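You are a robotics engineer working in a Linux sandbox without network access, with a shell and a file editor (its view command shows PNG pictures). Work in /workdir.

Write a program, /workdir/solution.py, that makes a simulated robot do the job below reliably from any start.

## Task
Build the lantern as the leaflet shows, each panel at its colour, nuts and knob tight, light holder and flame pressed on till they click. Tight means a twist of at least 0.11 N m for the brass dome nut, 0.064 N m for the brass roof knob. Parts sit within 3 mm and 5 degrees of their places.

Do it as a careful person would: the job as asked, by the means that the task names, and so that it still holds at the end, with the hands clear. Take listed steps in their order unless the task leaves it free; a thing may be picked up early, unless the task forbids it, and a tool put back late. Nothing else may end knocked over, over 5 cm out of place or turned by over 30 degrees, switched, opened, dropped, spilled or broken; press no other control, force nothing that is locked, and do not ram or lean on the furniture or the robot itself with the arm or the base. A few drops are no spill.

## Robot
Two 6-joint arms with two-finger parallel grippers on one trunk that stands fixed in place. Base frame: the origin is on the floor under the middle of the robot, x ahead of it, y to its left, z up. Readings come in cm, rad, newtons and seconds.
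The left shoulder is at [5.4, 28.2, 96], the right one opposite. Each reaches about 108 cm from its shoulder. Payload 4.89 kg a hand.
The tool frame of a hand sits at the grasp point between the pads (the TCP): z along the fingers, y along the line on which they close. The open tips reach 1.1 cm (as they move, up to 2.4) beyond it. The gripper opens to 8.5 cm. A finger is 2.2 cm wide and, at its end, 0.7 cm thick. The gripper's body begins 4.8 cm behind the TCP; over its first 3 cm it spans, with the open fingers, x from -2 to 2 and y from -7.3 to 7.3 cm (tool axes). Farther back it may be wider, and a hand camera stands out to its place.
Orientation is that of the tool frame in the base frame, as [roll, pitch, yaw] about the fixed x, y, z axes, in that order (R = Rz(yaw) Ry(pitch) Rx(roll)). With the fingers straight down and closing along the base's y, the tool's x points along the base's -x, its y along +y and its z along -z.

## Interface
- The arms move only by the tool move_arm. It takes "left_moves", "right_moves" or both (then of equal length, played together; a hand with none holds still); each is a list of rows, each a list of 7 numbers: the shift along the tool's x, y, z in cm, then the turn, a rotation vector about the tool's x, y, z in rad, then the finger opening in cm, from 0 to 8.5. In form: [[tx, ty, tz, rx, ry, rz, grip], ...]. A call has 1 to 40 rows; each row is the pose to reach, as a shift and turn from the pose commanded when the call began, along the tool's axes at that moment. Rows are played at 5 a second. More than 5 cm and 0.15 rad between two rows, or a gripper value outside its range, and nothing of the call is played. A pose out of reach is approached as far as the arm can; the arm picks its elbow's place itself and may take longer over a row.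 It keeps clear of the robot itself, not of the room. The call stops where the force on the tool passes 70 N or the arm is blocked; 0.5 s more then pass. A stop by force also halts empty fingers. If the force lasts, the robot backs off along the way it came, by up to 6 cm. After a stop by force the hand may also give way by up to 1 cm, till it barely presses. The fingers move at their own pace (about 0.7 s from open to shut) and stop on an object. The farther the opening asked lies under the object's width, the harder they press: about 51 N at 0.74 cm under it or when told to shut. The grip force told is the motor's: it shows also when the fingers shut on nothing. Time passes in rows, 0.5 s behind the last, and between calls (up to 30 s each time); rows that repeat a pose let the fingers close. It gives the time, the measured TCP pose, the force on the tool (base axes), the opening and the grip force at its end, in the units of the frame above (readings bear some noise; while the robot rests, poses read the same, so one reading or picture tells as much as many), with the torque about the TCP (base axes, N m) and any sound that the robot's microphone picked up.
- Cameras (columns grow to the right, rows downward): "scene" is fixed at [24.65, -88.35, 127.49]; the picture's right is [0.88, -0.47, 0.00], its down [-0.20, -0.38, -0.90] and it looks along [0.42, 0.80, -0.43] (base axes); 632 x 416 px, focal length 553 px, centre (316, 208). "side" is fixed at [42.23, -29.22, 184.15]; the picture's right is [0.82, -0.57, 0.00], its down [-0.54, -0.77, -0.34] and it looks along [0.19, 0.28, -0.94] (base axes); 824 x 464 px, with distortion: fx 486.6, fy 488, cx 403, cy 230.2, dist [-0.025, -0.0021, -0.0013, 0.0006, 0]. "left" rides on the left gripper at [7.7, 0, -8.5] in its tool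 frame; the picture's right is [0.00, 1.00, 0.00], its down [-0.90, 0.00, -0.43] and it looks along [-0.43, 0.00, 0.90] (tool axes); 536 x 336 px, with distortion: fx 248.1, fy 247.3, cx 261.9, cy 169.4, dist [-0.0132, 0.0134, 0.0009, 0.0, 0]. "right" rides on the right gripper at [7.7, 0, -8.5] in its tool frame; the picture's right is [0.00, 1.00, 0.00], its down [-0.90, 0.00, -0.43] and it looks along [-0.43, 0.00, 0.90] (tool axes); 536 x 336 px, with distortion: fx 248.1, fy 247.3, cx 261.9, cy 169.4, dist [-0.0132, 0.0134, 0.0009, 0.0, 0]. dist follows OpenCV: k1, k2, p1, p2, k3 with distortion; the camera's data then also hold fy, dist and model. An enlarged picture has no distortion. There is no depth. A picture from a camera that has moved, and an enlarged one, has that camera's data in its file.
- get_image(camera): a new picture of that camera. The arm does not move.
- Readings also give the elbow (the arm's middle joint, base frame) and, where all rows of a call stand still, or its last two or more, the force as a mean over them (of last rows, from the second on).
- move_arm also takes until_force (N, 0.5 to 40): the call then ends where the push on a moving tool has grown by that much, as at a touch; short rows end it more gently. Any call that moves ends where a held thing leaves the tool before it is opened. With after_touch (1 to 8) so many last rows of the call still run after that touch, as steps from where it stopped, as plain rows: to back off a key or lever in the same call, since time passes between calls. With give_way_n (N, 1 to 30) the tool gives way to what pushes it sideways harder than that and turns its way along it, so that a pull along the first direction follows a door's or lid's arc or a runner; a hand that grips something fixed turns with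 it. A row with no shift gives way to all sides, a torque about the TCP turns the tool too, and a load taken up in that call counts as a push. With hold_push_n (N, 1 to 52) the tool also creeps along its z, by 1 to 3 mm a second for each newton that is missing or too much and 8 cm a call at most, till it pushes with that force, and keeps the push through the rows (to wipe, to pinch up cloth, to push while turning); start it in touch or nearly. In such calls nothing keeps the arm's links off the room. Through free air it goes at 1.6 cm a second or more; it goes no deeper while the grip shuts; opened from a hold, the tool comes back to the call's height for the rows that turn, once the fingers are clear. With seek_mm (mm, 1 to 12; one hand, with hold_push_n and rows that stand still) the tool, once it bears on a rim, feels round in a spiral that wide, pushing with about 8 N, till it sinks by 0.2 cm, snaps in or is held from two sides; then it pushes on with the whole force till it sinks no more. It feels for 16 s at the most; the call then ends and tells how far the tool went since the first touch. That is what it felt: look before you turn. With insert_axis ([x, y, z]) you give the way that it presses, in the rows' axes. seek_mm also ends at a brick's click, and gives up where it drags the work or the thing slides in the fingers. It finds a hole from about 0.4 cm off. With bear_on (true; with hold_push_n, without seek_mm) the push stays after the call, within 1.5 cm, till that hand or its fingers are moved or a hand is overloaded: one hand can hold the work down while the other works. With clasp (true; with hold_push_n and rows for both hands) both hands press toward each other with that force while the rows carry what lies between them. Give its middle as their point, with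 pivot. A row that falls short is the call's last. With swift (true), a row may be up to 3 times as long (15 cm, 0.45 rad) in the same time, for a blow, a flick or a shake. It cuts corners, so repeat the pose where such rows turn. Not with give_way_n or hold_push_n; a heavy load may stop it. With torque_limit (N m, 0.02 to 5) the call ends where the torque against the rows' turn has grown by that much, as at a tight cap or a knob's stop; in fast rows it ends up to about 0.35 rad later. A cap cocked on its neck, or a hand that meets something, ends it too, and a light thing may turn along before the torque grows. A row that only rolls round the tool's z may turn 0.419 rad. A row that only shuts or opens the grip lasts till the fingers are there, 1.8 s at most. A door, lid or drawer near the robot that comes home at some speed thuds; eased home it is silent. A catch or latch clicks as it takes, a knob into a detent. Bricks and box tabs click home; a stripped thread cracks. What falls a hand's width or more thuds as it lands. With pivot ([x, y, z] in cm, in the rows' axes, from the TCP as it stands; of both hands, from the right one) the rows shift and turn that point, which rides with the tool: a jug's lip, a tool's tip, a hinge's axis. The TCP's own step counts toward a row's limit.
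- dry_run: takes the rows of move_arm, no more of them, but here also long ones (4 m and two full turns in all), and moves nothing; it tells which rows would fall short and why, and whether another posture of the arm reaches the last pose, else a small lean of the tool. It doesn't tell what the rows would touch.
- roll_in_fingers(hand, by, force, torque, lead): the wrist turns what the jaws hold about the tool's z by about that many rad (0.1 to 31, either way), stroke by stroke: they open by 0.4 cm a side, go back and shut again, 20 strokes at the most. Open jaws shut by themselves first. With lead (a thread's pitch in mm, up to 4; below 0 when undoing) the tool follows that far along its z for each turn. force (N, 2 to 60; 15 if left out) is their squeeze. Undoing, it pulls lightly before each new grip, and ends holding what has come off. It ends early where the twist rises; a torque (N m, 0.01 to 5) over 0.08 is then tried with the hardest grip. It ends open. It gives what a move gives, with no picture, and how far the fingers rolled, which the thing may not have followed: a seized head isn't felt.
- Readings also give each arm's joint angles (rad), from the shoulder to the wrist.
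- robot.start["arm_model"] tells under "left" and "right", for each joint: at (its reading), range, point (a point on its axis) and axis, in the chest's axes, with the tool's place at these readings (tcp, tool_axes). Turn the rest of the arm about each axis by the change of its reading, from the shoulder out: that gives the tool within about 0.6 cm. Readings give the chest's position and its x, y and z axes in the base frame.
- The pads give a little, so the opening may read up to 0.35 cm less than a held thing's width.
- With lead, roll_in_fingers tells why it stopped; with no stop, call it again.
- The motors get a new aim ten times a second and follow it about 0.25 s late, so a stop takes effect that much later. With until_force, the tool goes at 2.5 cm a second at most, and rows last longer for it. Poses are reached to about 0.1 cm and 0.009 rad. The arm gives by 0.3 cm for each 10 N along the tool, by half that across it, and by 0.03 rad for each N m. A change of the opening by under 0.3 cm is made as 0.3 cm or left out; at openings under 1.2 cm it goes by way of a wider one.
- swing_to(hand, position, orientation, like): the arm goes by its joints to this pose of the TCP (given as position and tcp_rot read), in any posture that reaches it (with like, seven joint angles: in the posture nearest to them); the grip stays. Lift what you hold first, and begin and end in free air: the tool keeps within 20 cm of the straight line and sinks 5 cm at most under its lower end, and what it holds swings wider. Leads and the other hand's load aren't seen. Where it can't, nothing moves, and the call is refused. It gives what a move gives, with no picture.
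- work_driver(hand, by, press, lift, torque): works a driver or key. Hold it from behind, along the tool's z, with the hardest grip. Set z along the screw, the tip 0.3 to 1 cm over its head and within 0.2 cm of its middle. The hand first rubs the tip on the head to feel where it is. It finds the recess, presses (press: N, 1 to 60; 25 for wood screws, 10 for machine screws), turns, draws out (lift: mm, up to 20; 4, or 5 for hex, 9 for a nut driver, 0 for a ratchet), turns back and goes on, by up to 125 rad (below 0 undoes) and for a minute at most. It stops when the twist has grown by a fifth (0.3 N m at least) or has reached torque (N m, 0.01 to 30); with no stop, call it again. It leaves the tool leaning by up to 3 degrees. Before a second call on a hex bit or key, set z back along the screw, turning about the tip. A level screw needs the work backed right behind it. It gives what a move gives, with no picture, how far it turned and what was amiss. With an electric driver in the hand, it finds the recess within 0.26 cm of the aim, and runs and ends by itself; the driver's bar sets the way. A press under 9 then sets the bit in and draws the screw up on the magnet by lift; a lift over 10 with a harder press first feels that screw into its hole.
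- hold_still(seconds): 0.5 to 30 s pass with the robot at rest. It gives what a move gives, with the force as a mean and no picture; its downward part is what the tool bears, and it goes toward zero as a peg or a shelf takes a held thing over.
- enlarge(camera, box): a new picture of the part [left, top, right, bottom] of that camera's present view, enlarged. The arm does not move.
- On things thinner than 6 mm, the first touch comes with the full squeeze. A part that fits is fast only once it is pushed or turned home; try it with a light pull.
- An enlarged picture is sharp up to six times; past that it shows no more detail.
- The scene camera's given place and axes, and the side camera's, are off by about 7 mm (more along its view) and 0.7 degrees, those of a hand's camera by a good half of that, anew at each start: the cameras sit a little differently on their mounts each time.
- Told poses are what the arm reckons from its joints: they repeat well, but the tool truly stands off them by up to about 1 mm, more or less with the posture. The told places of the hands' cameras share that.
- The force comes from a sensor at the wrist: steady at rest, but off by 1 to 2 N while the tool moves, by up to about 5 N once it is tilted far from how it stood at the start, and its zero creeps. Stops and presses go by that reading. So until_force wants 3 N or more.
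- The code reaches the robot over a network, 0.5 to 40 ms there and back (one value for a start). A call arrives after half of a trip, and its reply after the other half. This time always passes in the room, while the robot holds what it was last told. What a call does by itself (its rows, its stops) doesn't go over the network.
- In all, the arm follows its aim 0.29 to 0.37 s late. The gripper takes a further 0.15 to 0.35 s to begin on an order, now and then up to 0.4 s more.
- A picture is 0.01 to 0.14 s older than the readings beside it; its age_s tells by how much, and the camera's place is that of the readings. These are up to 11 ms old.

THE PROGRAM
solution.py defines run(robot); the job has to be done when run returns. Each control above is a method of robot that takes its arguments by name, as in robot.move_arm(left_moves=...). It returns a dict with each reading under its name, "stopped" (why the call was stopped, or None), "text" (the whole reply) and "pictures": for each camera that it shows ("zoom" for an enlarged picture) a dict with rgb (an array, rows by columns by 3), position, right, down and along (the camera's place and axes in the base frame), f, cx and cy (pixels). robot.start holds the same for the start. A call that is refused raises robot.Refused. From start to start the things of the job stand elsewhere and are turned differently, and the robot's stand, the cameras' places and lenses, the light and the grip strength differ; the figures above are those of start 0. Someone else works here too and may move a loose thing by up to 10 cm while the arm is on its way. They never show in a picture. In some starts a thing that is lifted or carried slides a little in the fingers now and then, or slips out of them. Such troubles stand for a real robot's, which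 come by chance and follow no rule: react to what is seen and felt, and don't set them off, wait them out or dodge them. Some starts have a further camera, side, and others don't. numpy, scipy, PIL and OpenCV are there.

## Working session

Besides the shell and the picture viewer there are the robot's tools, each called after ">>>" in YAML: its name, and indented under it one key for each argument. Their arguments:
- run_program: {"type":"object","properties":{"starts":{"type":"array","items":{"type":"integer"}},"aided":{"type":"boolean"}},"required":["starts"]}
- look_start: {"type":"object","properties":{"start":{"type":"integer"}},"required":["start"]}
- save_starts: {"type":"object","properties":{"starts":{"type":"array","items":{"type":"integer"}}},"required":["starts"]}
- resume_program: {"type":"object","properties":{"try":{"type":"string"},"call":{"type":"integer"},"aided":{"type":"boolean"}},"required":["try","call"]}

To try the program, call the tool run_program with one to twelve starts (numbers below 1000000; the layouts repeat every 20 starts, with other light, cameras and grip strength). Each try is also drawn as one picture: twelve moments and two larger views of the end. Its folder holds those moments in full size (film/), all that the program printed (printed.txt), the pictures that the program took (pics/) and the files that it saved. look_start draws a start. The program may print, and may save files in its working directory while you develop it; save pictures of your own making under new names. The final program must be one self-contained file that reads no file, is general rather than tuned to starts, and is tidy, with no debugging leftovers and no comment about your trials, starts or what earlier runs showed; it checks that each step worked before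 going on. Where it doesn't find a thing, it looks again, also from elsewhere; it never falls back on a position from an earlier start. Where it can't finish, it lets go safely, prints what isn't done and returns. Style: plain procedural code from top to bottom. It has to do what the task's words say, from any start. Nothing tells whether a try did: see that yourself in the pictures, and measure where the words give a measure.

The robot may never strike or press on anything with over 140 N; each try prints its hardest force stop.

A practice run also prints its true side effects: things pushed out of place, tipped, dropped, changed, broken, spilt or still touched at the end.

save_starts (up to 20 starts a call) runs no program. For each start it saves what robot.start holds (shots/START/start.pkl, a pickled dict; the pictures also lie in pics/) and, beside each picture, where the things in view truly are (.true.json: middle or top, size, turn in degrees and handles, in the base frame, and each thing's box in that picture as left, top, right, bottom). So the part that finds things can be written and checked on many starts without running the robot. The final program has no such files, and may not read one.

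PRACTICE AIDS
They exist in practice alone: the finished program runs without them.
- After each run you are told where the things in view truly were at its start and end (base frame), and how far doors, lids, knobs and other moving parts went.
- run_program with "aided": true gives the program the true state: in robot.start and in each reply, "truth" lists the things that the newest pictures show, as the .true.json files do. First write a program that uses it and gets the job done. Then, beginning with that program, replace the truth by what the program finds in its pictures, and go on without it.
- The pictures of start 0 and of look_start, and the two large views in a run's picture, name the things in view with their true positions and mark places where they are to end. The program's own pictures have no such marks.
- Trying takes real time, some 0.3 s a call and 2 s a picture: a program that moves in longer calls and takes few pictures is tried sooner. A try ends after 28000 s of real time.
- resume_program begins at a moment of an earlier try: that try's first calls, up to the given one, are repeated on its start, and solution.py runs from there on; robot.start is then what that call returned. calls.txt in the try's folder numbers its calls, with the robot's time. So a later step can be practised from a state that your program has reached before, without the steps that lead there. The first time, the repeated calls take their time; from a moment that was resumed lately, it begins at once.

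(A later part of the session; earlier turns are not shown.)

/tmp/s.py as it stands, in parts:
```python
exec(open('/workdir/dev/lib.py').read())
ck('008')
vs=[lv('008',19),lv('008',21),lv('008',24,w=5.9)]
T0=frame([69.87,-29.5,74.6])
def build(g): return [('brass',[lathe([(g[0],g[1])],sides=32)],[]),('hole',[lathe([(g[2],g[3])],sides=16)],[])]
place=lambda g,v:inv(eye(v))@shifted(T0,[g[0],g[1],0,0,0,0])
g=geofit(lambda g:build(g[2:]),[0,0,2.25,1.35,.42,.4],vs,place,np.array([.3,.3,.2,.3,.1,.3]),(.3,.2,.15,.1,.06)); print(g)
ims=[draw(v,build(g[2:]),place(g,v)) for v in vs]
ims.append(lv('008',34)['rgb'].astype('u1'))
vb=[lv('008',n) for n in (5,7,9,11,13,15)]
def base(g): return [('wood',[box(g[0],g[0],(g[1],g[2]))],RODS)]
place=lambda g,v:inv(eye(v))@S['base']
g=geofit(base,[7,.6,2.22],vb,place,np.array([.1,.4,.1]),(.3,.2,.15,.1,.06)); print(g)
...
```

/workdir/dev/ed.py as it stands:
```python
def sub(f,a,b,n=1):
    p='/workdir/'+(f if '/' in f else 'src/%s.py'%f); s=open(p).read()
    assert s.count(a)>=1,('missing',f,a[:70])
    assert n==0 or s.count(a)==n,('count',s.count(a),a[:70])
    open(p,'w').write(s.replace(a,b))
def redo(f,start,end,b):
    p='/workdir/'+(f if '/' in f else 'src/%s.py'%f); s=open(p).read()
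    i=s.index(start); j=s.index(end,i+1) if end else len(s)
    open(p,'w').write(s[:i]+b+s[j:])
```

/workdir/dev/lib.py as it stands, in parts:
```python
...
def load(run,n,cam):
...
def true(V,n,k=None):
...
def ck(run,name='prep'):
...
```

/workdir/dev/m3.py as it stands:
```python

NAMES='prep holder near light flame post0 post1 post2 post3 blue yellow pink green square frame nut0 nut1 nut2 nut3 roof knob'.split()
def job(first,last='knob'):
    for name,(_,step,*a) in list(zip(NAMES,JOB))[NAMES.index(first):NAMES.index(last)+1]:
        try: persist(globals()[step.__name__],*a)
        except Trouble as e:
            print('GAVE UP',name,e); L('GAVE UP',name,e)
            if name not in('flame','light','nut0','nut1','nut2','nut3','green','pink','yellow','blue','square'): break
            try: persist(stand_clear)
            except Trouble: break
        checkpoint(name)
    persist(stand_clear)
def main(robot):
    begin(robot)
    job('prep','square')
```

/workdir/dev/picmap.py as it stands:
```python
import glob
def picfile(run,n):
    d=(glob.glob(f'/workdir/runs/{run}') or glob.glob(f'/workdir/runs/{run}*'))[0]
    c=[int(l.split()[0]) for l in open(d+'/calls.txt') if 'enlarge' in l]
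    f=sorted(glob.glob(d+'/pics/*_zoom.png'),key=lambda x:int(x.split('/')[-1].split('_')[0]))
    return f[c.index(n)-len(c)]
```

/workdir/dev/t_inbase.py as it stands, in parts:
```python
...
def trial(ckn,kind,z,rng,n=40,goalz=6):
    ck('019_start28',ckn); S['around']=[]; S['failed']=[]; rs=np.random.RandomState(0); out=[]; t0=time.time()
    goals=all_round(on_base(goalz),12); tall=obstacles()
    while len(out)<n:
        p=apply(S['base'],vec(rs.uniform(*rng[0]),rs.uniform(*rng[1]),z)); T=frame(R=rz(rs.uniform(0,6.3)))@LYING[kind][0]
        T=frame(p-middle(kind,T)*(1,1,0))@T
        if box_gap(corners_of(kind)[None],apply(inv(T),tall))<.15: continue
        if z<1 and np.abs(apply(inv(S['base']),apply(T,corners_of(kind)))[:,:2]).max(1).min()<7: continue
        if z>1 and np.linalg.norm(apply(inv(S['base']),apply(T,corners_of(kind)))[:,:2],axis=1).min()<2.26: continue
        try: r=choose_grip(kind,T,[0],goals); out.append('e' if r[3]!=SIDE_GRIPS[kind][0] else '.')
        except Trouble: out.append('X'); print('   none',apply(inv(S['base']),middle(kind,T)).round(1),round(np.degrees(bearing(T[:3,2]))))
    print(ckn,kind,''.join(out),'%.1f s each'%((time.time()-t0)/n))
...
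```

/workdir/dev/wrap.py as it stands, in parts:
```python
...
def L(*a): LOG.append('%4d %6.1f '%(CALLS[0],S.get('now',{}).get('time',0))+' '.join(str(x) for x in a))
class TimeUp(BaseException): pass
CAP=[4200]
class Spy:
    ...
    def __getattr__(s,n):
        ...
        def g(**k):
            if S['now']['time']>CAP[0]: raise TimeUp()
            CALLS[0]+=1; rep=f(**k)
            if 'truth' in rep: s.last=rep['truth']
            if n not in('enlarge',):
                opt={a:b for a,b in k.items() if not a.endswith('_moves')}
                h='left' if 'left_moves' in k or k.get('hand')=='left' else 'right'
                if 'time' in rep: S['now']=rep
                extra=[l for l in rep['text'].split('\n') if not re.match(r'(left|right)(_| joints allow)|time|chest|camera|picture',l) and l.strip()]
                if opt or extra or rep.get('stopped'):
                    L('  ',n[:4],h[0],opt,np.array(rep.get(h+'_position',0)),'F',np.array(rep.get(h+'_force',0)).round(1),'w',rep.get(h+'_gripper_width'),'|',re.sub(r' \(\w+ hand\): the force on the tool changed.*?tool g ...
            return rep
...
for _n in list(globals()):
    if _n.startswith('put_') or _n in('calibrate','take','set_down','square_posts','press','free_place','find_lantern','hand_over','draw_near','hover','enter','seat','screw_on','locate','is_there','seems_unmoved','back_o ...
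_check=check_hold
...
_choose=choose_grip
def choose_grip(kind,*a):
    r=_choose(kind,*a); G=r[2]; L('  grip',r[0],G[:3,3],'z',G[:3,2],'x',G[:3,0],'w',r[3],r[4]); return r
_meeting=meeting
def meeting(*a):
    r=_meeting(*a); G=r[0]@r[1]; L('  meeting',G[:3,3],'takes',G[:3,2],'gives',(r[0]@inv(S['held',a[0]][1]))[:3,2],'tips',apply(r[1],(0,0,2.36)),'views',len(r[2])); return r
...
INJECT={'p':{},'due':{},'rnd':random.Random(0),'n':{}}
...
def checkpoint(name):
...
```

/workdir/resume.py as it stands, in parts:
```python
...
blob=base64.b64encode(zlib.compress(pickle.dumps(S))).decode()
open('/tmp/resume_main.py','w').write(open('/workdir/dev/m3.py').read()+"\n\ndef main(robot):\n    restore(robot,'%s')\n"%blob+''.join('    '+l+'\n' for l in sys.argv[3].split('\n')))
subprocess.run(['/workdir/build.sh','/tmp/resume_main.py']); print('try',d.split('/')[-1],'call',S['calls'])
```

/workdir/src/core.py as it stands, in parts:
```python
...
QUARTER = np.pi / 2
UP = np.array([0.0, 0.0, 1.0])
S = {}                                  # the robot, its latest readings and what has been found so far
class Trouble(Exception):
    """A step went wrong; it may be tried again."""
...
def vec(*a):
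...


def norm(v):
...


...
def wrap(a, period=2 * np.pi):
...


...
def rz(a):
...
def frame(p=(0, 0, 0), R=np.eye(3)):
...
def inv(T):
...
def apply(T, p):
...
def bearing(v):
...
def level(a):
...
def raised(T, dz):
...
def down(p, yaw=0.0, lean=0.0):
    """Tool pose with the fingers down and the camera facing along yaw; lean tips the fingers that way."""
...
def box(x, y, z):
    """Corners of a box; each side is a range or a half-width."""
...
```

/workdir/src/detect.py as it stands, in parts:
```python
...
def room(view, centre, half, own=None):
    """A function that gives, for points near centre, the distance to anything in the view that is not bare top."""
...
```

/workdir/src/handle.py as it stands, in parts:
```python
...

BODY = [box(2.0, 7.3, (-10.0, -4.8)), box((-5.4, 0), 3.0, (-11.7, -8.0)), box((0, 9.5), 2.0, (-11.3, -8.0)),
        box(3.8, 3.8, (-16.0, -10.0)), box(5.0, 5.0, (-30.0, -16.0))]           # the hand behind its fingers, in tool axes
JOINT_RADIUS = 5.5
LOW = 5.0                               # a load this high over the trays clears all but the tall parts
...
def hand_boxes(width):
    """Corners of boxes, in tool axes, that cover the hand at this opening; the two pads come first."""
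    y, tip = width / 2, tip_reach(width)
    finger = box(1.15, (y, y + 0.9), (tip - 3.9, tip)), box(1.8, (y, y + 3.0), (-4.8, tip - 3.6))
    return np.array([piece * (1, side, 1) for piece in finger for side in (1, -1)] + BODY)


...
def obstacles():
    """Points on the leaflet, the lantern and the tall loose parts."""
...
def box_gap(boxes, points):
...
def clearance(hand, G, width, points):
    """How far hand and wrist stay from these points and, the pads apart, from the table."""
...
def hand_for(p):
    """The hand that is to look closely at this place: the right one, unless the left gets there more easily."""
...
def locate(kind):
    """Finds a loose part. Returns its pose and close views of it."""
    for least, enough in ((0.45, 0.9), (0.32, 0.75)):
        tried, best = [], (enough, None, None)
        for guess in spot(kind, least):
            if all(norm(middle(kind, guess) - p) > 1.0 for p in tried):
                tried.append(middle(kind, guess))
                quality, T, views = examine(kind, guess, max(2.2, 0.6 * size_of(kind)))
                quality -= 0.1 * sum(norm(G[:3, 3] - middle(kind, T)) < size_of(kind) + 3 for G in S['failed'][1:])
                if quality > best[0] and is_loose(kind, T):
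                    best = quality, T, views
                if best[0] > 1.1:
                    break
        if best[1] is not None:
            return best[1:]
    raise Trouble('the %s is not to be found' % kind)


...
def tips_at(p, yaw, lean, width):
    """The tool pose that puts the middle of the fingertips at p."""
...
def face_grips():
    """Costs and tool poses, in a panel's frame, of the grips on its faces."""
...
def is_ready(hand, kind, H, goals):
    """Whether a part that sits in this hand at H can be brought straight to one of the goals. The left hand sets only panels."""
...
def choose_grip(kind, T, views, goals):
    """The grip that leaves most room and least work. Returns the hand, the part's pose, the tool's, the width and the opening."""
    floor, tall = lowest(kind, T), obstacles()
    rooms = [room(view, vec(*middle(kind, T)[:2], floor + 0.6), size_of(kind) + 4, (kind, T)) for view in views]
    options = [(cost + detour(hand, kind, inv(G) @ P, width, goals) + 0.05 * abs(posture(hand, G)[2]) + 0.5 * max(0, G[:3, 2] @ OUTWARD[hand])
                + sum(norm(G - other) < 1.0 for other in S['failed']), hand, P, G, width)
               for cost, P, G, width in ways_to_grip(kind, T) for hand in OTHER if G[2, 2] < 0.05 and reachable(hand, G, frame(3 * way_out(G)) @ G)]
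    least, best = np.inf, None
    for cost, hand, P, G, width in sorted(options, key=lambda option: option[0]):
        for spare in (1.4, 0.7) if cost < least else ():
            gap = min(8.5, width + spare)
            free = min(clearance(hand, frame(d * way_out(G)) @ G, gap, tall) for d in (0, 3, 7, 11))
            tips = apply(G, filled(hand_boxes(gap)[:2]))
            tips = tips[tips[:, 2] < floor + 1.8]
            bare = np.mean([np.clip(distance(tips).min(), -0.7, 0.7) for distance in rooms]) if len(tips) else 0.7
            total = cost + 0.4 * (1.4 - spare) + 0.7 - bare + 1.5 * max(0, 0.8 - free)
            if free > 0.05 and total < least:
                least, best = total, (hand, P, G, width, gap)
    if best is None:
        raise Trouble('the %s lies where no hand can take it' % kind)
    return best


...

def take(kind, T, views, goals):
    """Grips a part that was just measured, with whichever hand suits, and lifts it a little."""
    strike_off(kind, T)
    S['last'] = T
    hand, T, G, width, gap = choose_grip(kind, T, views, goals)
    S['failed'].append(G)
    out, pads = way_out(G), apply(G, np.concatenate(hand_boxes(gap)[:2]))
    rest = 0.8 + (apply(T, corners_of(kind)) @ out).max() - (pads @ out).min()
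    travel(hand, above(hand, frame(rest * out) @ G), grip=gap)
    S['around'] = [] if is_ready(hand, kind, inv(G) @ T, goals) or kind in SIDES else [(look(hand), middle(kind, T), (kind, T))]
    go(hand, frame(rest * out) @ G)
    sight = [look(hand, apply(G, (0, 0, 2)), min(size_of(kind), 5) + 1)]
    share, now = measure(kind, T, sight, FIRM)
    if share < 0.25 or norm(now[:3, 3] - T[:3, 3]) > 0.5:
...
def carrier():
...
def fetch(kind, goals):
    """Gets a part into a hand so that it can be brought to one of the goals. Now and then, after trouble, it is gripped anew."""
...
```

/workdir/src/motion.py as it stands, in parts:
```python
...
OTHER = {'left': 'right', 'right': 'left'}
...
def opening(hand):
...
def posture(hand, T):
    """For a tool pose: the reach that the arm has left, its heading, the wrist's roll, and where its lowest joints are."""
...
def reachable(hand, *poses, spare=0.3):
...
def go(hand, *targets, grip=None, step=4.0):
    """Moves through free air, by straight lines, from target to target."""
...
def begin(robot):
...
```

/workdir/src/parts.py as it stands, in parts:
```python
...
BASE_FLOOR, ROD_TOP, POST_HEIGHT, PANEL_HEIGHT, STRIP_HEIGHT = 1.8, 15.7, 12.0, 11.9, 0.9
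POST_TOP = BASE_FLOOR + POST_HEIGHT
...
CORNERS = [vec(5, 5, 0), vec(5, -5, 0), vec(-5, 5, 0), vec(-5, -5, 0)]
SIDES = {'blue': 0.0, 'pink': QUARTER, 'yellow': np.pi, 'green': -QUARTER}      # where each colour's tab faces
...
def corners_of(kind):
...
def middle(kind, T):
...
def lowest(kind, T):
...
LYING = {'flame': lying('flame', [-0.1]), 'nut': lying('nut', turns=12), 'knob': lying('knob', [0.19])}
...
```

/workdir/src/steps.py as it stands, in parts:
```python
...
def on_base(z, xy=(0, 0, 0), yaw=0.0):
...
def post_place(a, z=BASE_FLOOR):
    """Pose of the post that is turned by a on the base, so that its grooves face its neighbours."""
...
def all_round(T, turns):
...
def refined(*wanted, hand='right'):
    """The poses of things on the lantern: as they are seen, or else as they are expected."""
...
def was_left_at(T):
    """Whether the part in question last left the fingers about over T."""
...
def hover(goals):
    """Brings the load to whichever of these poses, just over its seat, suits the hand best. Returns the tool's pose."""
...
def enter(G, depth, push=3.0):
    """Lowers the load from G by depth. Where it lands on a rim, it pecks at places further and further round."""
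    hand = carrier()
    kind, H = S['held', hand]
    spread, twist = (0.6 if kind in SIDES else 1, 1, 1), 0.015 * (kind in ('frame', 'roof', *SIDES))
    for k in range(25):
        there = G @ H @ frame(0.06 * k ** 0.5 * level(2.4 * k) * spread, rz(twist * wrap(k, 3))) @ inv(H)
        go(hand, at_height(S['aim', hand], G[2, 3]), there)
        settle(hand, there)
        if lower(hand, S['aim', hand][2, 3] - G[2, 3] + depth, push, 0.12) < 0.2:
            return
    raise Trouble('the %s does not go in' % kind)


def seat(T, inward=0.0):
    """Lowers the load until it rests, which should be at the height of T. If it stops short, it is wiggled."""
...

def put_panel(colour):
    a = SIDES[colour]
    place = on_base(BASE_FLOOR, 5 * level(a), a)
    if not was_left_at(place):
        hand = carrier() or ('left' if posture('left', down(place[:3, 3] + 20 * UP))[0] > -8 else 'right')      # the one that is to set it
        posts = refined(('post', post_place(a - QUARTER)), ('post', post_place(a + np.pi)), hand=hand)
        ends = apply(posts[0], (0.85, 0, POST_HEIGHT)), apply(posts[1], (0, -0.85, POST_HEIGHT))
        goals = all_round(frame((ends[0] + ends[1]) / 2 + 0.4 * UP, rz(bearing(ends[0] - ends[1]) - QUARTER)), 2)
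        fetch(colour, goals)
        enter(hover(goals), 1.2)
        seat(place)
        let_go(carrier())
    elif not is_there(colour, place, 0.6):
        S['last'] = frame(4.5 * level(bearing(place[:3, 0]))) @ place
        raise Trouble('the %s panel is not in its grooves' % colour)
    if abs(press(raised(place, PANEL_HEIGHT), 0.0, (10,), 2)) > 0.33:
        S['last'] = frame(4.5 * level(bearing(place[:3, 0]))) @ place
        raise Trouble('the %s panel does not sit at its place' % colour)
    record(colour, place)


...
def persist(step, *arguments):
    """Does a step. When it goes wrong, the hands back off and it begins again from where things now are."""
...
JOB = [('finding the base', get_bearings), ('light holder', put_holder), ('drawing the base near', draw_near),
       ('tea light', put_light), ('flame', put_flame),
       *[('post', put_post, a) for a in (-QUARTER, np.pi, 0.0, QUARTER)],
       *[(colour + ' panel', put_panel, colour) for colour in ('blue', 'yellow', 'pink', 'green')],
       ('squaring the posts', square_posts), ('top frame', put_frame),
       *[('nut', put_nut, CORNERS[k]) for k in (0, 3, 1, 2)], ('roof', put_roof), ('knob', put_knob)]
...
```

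```bash
cd /workdir && cat > dev/t_reach2.py <<'E'
import os; os.environ['PARTS']='core motion vision parts detect handle steps'
exec(open('/workdir/dev/lib.py').read())
ck('019_start20')
for d in sorted(glob.glob('/workdir/shots/*'),key=lambda x:int(x.split('/')[-1]))[:20]:
    st=pickle.load(open(d+'/start.pkl','rb'))
    for h in OTHER: S['shoulder',h]=vec(*st['chest position'])+st['arm_model'][h]['point'][0]
    tr={}
    for f in glob.glob(d+'/**/*.true.json',recursive=True):
        j=json.load(open(f)); 
        for t in (j if isinstance(j,list) else j.get('things',[])): tr[t['name'],round(t['centre'][0]),round(t['centre'][1])]=t
    b=[t for t in tr.values() if 'base' in t['name']][0]; B=frame([*b['centre'][:2],74],rz(np.radians(b['yaw']+90)))
    P={c:[t for t in tr.values() if c in t['name']][0] for c in SIDES}
    P={c:frame([*t['centre'][:2],74.6],rz(np.radians(t['yaw']+90))) for c,t in P.items()}
    def rok(B): return all(posture('right',down(apply(B,c)+(ROD_TOP+13.5)*UP))[0]>.7 for c in CORNERS)
    def direct(B,c):
        a=SIDES[c]; goals=all_round(B@frame(5*level(a)+(POST_TOP+.4)*UP,rz(a)),2)
        return ''.join(h[0] for h in OTHER if any(reachable(h,P[c]@G,raised(P[c]@G,3)) and is_ready(h,c,inv(G),goals) for _,G in face_grips()[:10]))
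    wr=next((w for w in np.arange(0,9,.5) if rok(frame((-w,0,0))@B)),9)
    B1=frame((-wr,0,0))@B
    sh=sorted(((x,y) for x in np.arange(0,-10,-.5) for y in np.arange(0,7,1.)),key=norm)
    best=next((s for s in sh if rok(frame((*s,0))@B) and all(direct(frame((*s,0))@B,c) for c in SIDES)),None)
    print(d.split('/')[-1],np.round(B[:2,3]),'now',wr,[direct(B1,c) for c in('blue','yellow','pink','green')],'shift',best and np.array(best))
E
python3 dev/t_reach2.py
```

```text
0 [ 74. -12.] now 0.0 ['l', 'l', 'lr', 'lr'] shift [0. 0.]
1 [ 86. -17.] now 5.5 ['', 'l', 'lr', 'lr'] shift [-9.5  5. ]
2 [ 76. -16.] now 0.0 ['l', 'lr', 'lr', 'lr'] shift [0. 0.]
3 [ 71. -22.] now 0.0 ['lr', 'lr', 'lr', 'r'] shift [0. 0.]
4 [ 72. -16.] now 0.0 ['l', 'lr', 'lr', 'lr'] shift [0. 0.]
5 [ 75. -21.] now 0.0 ['lr', 'lr', 'lr', 'r'] shift [0. 0.]
6 [ 81. -12.] now 2.0 ['l', 'l', 'lr', 'lr'] shift [-2.  0.]
7 [ 80. -16.] now 0.0 ['', 'l', 'lr', 'lr'] shift [-1.  0.]
8 [83. -5.] now 7.0 ['l', 'l', 'l', 'lr'] shift [-7.  0.]
9 [76. -3.] now 1.0 ['l', 'l', 'l', 'lr'] shift [-1.  0.]
10 [70. -3.] now 0.0 ['l', 'l', 'lr', 'lr'] shift [0. 0.]
11 [72. -9.] now 0.0 ['l', 'lr', 'lr', 'lr'] shift [0. 0.]
12 [ 77. -16.] now 0.0 ['', 'lr', 'lr', 'lr'] shift [0. 1.]
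13 [72. -8.] now 0.0 ['l', 'l', 'lr', 'lr'] shift [0. 0.]
14 [ 81. -22.] now 0.0 ['', 'lr', 'lr', 'r'] shift [-7.  3.]
15 [75. -6.] now 0.0 ['l', 'l', 'lr', 'lr'] shift [0. 0.]
16 [ 82. -11.] now 3.5 ['l', 'l', 'lr', 'lr'] shift [-3.5  0. ]
17 [ 80. -22.] now 0.0 ['', 'lr', 'lr', 'r'] shift [-5.  3.]
18 [ 76. -20.] now 0.0 ['r', 'lr', 'lr', 'lr'] shift [0. 0.]
19 [ 86. -13.] now 7.0 ['', 'l', 'l', 'lr'] shift [-7.5  1. ]
```

```bash
cd /workdir && python3 lg.py 020_start33 140 250 'examined|grip|TOUCH|!!|free_pl|set_d' | cut -c1-170; awk '$1>=222 && $1<=240' runs/020_start33/res.txt | cut -c1-60 | head -20
```

```text
 142 248.5 move r {u4.0} [71.66 -7.64 79.52] F [-0.1 0.7 -0.2] w 3.76 | s7 TOUCH
 160 278.2 examined flame q 1.67 [58.13 -49.85 74.78] yaw 79.2 tilt 91.5
 160 278.2 grip right [56.57 -50.3 76.84] z [0.33 0.09 -0.94] x [-0.9 -0.26 -0.34] w 1.28 2.6799999999999997
 167 286.2 move r {u3.0} [56.58 -50.28 77.69] F [0.2 0.2 -0.2] w 2.68 | s5 TOUCH
 167 286.2 !! take something is in the way of the fingers at the flame
 167 286.2 !! put_flame something is in the way of the fingers at the flame
 188 321.0 examined flame q 1.64 [58.15 -49.85 74.71] yaw 75.3 tilt 90.9
 188 321.0 grip right [55.85 -49.9 76.7] z [0.64 -0.07 -0.76] x [-0.76 0.09 -0.64] w 1.28 2.6799999999999997
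 195 330.0 move r {u3.0} [55.87 -49.94 77.62] F [-0.8 0.4 -1.8] w 2.64 | s8 TOUCH
 195 330.0 !! take something is in the way of the fingers at the flame
 195 330.0 !! put_flame something is in the way of the fingers at the flame
 216 364.4 examined flame q 1.65 [58.13 -49.84 74.74] yaw 61.4 tilt 91.2
 216 364.4 grip right [56.17 -51.03 76.73] z [0.5 0.41 -0.76] x [-0.59 -0.48 -0.64] w 1.28 2.6799999999999997
 223 375.3 move r {u3.0} [56.27 -51.09 76.71] F [0.7 -1.5 -2.4] w 2.64 | s13 TOUCH
 226 380.2 set_down right
 227 380.2 free_place right
 227 380.2 -> free_place [69.89 -55.2 74.6] yaw -179.5 tilt 0.0
 233 392.6 move r {u3.0} [72.08 -55.25 76.47] F [-0.5 1.7 0.8] w 1.24 | s14 TOUCH
 248 420.7 examined flame q 1.37 [69.75 -55.71 74.07] yaw 0.8 tilt 0.0
 248 420.7 grip right [69.75 -55.71 76.77] z [0. 0. -1.] x [-0.97 0.25 0.] w 1.28 2.6799999999999997
 223 r n13 move [ 0.    0.   -2.42] err mm [ 1.02 -0.58  4.4
 224 r n2  move [0.  0.  0.1] err mm [ 0.82 -0.48  0.2 ] rot
 225 r n3  move [0. 0. 0.] err mm [ 0.82 -0.48  0.2 ] rot mr
 226 r n7  move [0. 0. 3.] err mm [ 0.82 -0.38 -0.2 ] rot mr
 228 r n28 move [15.87 -4.16  2.05] err mm [ 0.28 -0.33 -0.1
 230 r n3  move [ 0.   -0.   -2.61] err mm [ 0.78 -0.93  0.1
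 232 r n2  move [ 0. -0. -0.] err mm [ 0.77 -0.83  0.28] rot
 233 r n21 move [ 0.  0. -5.] err mm [ 0.37 -0.53 22.28] rot
 234 r n3  move [0. 0. 0.] err mm [ 0.37 -0.53  0.1 ] rot mr
 235 r n2  move [ 2.73 -0.    2.69] err mm [ 1.05 -0.52  0.2
 236 r n5  move [ 0.   0.  14.5] err mm [ 0.45 -0.22  0.28] 
 237 r n8  move [-4.85 -0.05  5.04] err mm [ 0.97 -0.35  0.2
 239 r n13 move [0. 0. 0.] err mm [ 0.97 -0.45  0.  ] rot mr
```

```bash
cd /workdir && for d in runs/019_start* runs/020_start*; do echo $(basename $d) $(stat -c %y $d/log.txt | cut -c12-19) $(tail -1 $d/printed.txt); done
```

```text
019_start20 04:46:28 calls 1386 cpu 107 real 5675
019_start21 04:15:03 calls 1407 cpu 138 real 3659
019_start22 04:59:03 calls 2238 cpu 238 real 6371
019_start23 04:39:19 calls 1058 cpu 87 real 5245
019_start24 05:02:27 calls 1408 cpu 231 real 6504
019_start25 04:50:59 calls 1631 cpu 145 real 5888
019_start26 05:14:22 calls 2081 cpu 428 real 7348
019_start27 05:03:11 calls 2318 cpu 193 real 6619
019_start28 04:59:25 calls 1538 cpu 134 real 6324
019_start29 05:04:42 calls 2189 cpu 189 real 6767
019_start30 04:45:18 calls 1150 cpu 121 real 5547
019_start31 05:05:01 calls 2116 cpu 388 real 6663
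020_start32 06:08:37 calls 679 cpu 71 real 1598
020_start33 06:13:27 calls 816 cpu 79 real 1885
020_start34 06:12:29 calls 823 cpu 71 real 1828
020_start41 06:09:33 calls 714 cpu 78 real 1652
```

```bash
cd /workdir && cat > /tmp/e2.py <<'E'
exec(open('/workdir/dev/ed.py').read())
sub('handle','''    if best is None:
        raise Trouble('the %s lies where no hand can take it' % kind)
    return best
''','''    return best
''')
sub('handle',"""Returns the hand, the part's pose, the tool's, the width and the opening.""","""Returns the hand, the part's pose, the tool's, the width and the opening, or None.""")
sub('handle','def take(kind','''def nudge(kind, T):
    """Pushes a part that the fingers cannot get round aside with their tips, rather to where there is more room."""
    p, tall, options = middle(kind, T), obstacles(), []
    hand, turns = hand_for(p), bearing(S['base'][:3, 0]) + np.arange(12) * np.pi / 6
    for way in map(level, turns):
        behind = vec(*p[:2], lowest(kind, T) + 0.15) + (((apply(T, corners_of(kind)) - p) @ way).min() - 1.5) * way
        space = box_gap(corners_of(kind)[None], apply(inv(T), tall - 2.5 * way))
        cost = sum(norm(apply(G, 2.4 * UP) - behind) < 1.5 for G in S['failed']) - min(space, 4) - 3 * way[0] * (p[0] < S['leaflet'][0] - 25)
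        options += [(cost + abs(lean), tips_at(behind + 1.1 * abs(np.sin(lean)) * UP, yaw, lean, 0), way)
                    for yaw in turns for lean in (0, 0.4, -0.4, 0.8, -0.8)]
    for _, G, way in sorted(options, key=lambda option: option[0]):
        path = [frame(d * way) @ G for d in (0, 1.2, 2.4)] + [raised(G, d) for d in (4, 8, 12)]
        if reachable(hand, *path) and all(clearance(hand, M, 0.0, tall) > 0.05 for M in path):
            S['failed'].append(G)
            travel(hand, raised(G, 3.0), grip=0.0)
            if lower(hand, 3.4, 3.0, 0.25) < 1.2:
                go(hand, raised(S['aim', hand], 0.1))
                lower(hand, 2.8, way=way)
            return True
    return False


def take(kind''')
sub('handle','''    hand, T, G, width, gap = choose_grip(kind, T, views, goals)
''','''    choice, topples = choose_grip(kind, T, views, goals), kind in ('post', *SIDES) and T[2, 2] > 0.97
    if (choice is None or len(S['failed']) % 4 == 3) and not topples and nudge(kind, T) or choice is None:
        raise Trouble('the %s lies where no hand can take it' % kind)
    hand, T, G, width, gap = choice
''')
sub('steps',"0.015 * (kind in ('frame', 'roof', *SIDES))","0.007 * (kind in ('frame', 'roof', *SIDES))")
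redo('steps','def put_panel','        seat(place)','''def grooves(hand, a):
    """The poses of a panel just over the grooves on the side that faces a. Each hand measures them for itself."""
    posts = refined(('post', post_place(a - QUARTER)), ('post', post_place(a + np.pi)), hand=hand)
    ends = apply(posts[0], (0.85, 0, POST_HEIGHT)), apply(posts[1], (0, -0.85, POST_HEIGHT))
    return all_round(frame((ends[0] + ends[1]) / 2 + 0.4 * UP, rz(bearing(ends[0] - ends[1]) - QUARTER)), 2)


def put_panel(colour):
    a = SIDES[colour]
    place = on_base(BASE_FLOOR, 5 * level(a), a)
    if not was_left_at(place):
        hands = [carrier()] if carrier() else [hand for hand in ('right', 'left') if posture(hand, down(place[:3, 3] + 20 * UP))[0] > -10]
        goals = {hand: grooves(hand, a) for hand in hands}
        fetch(colour, goals[hands[0]])
        enter(hover(goals.get(carrier()) or grooves(carrier(), a)), 1.2)
''')
sub('dev/wrap.py',"r=_choose(kind,*a); G=r[2];","r=_choose(kind,*a)\n    if r is None: L('  grip none'); return r\n    G=r[2];")
sub('dev/wrap.py',"'straddle','bring')","'straddle','bring','nudge')")
sub('dev/wrap.py',"CAP=[4200]","CAP=[4200,1e9]\nclass StepUp(BaseException): pass")
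sub('dev/wrap.py',"            CALLS[0]+=1; rep=f(**k)","            if S['now']['time']>CAP[1]: CAP[1]=1e9; raise StepUp('step time')\n            CALLS[0]+=1; rep=f(**k)")
open('/workdir/dev/m3.py','w').write('''
NAMES='prep holder near light flame post0 post1 post2 post3 blue yellow pink green square frame nut0 nut1 nut2 nut3 roof knob'.split()
def job(first,last='knob',skip=(),most=900):
    for name,(_,step,*a) in list(zip(NAMES,JOB))[NAMES.index(first):NAMES.index(last)+1]:
        if name in skip: continue
        CAP[1]=S['now']['time']+most
        try: persist(globals()[step.__name__],*a)
        except (Trouble,StepUp) as e:
            print('GAVE UP',name,e); L('GAVE UP',name,e); CAP[1]=S['now']['time']+300
            if name in('prep','post0','post1','post2','post3','frame'): break
            if name=='holder': skip=(*skip,'near','light','flame')
            if name=='light': skip=(*skip,'flame')
            if name=='roof': skip=(*skip,'knob')
            try: persist(stand_clear)
            except (Trouble,StepUp): break
        checkpoint(name)
    CAP[1]=1e9
    persist(stand_clear)
def main(robot):
    begin(robot)
    INJECT['rnd'].seed(int(np.asarray(robot.start['pictures']['scene']['rgb'],float).sum()))
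    INJECT['p']={'panel':1,'post':.4,'flame':.5,'light':.6,'holder':.6}; CAP[0]=3800
    job('prep','green',most=650)
''')
E
python3 /tmp/e2.py && cat > /tmp/v.py <<'E'
import os,time; os.environ['PARTS']='core motion vision parts detect handle steps'
exec(open('/workdir/dev/lib.py').read())
ck('019_start28','light'); S['around']=[]; S['failed']=[]
travel=go=lambda *a,**k:0
def lower(h,d,*a,way=None,**k):
    if way is not None: print('  way',round(np.degrees(bearing(way))),'tool z',S['failed'][-1][:3,2],end=' ')
    return 0
for x,y,a in [(.8,5.1,26),(3.6,-.5,-78),(-4.3,-3.6,133),(4.2,2.4,107),(3.8,-1.2,-42),(2.7,4.4,-8),(4,1.5,-45),(1,-5.2,175),(-5.1,.2,111)]:
    T=frame(R=rz(np.radians(a)))@LYING['flame'][0]; T=frame(apply(S['base'],vec(x,y,1.8))-middle('flame',T)*(1,1,0))@T
    S['failed']=[]; t=time.time(); print(x,y,a,end=' '); print(nudge('flame',T),round(time.time()-t,1))
E
python3 /tmp/v.py
```

```text
0.8 5.1 26 False 0.7
3.6 -0.5 -78 False 0.8
-4.3 -3.6 133   way -93 tool z [ 0.716 -0.04  -0.697] True 0.6
4.2 2.4 107 False 0.8
3.8 -1.2 -42 False 0.8
2.7 4.4 -8 False 0.7
4 1.5 -45 False 0.7
1 -5.2 175 False 1.0
-5.1 0.2 111 False 0.8
```

```bash
cd /workdir && cat > /tmp/e3.py <<'E'
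exec(open('/workdir/dev/ed.py').read())
sub('handle',"""BODY = [box(2.0, 7.3, (-10.0, -4.8)), box((-5.4, 0), 3.0, (-11.7, -8.0)), box((0, 9.5), 2.0, (-11.3, -8.0)),
        box(3.8, 3.8, (-16.0, -10.0)), box(5.0, 5.0, (-30.0, -16.0))]           # the hand behind its fingers, in tool axes
""","""BODY = [box((-5.4, 0), 3.0, (-11.7, -8.0)), box((0, 9.5), 1.7, (-11.3, -8.0)), box(3.8, 3.8, (-16.0, -10.0)),
        box(5.0, 5.0, (-30.0, -16.0))]  # the hand behind its knuckles, in tool axes
""")
sub('handle',"for side in (1, -1)] + BODY)","for side in (1, -1)] + [box(2.0, 6.5 + 0.1 * width, (-10.0, -4.8))] + BODY)")
sub('handle',"""    hand, turns = hand_for(p), bearing(S['base'][:3, 0]) + np.arange(12) * np.pi / 6
    for way in map(level, turns):
""","""    turns = bearing(S['base'][:3, 0]) + np.arange(24) * np.pi / 12
    for way in map(level, turns[::2]):
""")
sub('handle',"""        if reachable(hand, *path) and all(clearance(hand, M, 0.0, tall) > 0.05 for M in path):
""","""        hand = next((hand for hand in OTHER if reachable(hand, *path) and all(clearance(hand, M, 0.0, tall) > 0.05 for M in path)), None)
        if hand:
""")
sub('handle',"for d in (0, 1.2, 2.4)] + [raised","for d in (0, 0.8, 1.6)] + [raised")
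E
python3 /tmp/e3.py; python3 /tmp/v.py; sed -i "s/try: r=choose_grip(kind,T,\[0\],goals); out.append/try: r=choose_grip(kind,T,[0],goals); r[0]; out.append/; s/except Trouble: out/except TypeError: out/" dev/t_inbase.py; python3 dev/t_inbase.py
```

```text
0.8 5.1 26   way 27 tool z [-0.224 -0.681 -0.697] True 2.4
3.6 -0.5 -78   way -153 tool z [ 0.389 -0.022 -0.921] True 1.9
-4.3 -3.6 133   way -93 tool z [ 0.716 -0.04  -0.697] True 1.7
4.2 2.4 107 False 2.4
3.8 -1.2 -42 False 2.5
2.7 4.4 -8   way -3 tool z [-0.022 -0.389 -0.921] True 1.3
4 1.5 -45   way 117 tool z [ 0.389 -0.022 -0.921] True 0.2
1 -5.2 175   way -93 tool z [ 0.04   0.716 -0.697] True 2.8
-5.1 0.2 111   way 117 tool z [ 0.681 -0.224 -0.697] True 2.2
   none [0.8 5.1 2.4] 26
   none [ 3.6 -0.5  2.4] -78
   none [-4.3 -3.6  2.4] 133
   none [4.2 2.4 2.4] 107
   none [ 3.8 -1.2  2.4] -42
   none [2.7 4.4 2.4] -8
   none [4.  1.5 2.4] -45
   none [ 1.  -5.2  2.4] 175
   none [-5.1  0.2  2.4] 111
light flame eeXX..X.XX...X...Xe..eX...eX.e 1.6 s each
   none [ 9.  -0.8  0.9] -78
   none [9.2 1.5 0.9] 147
frame nut e..eX.....................eX.e 0.6 s each
```

```bash
cd /workdir && ls && wc -l src/*.py && cat build.sh && cat dev/m3.py
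```

```text
__pycache__
build.sh
dev
drops.py
lg.py
mont.py
nutlog.py
old
pecks.py
pics
resume.py
runs
shots
show.py
smoke.py
solution.py
src
start0
tab.py
tab.txt
   98 src/core.py
  165 src/detect.py
  743 src/handle.py
  134 src/motion.py
  102 src/parts.py
  405 src/steps.py
  195 src/vision.py
 1842 total
#!/bin/bash
# build.sh [dev main file]
cd /workdir; SRC="src/core.py src/motion.py src/vision.py src/parts.py src/detect.py src/handle.py src/steps.py"
if [ -n "$1" ]; then cat $SRC dev/wrap.py $1 > solution.py; else cat $SRC > solution.py; fi
python3 -m py_compile solution.py && (python3 -m pyflakes solution.py 2>/dev/null | head; wc -l solution.py)

NAMES='prep holder near light flame post0 post1 post2 post3 blue yellow pink green square frame nut0 nut1 nut2 nut3 roof knob'.split()
def job(first,last='knob',skip=(),most=900):
    for name,(_,step,*a) in list(zip(NAMES,JOB))[NAMES.index(first):NAMES.index(last)+1]:
        if name in skip: continue
        CAP[1]=S['now']['time']+most
        try: persist(globals()[step.__name__],*a)
        except (Trouble,StepUp) as e:
            print('GAVE UP',name,e); L('GAVE UP',name,e); CAP[1]=S['now']['time']+300
            if name in('prep','post0','post1','post2','post3','frame'): break
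            if name=='holder': skip=(*skip,'near','light','flame')
            if name=='light': skip=(*skip,'flame')
            if name=='roof': skip=(*skip,'knob')
            try: persist(stand_clear)
            except (Trouble,StepUp): break
        checkpoint(name)
    CAP[1]=1e9
    persist(stand_clear)
def main(robot):
    begin(robot)
    INJECT['rnd'].seed(int(np.asarray(robot.start['pictures']['scene']['rgb'],float).sum()))
    INJECT['p']={'panel':1,'post':.4,'flame':.5,'light':.6,'holder':.6}; CAP[0]=3800
    job('prep','green',most=650)
```

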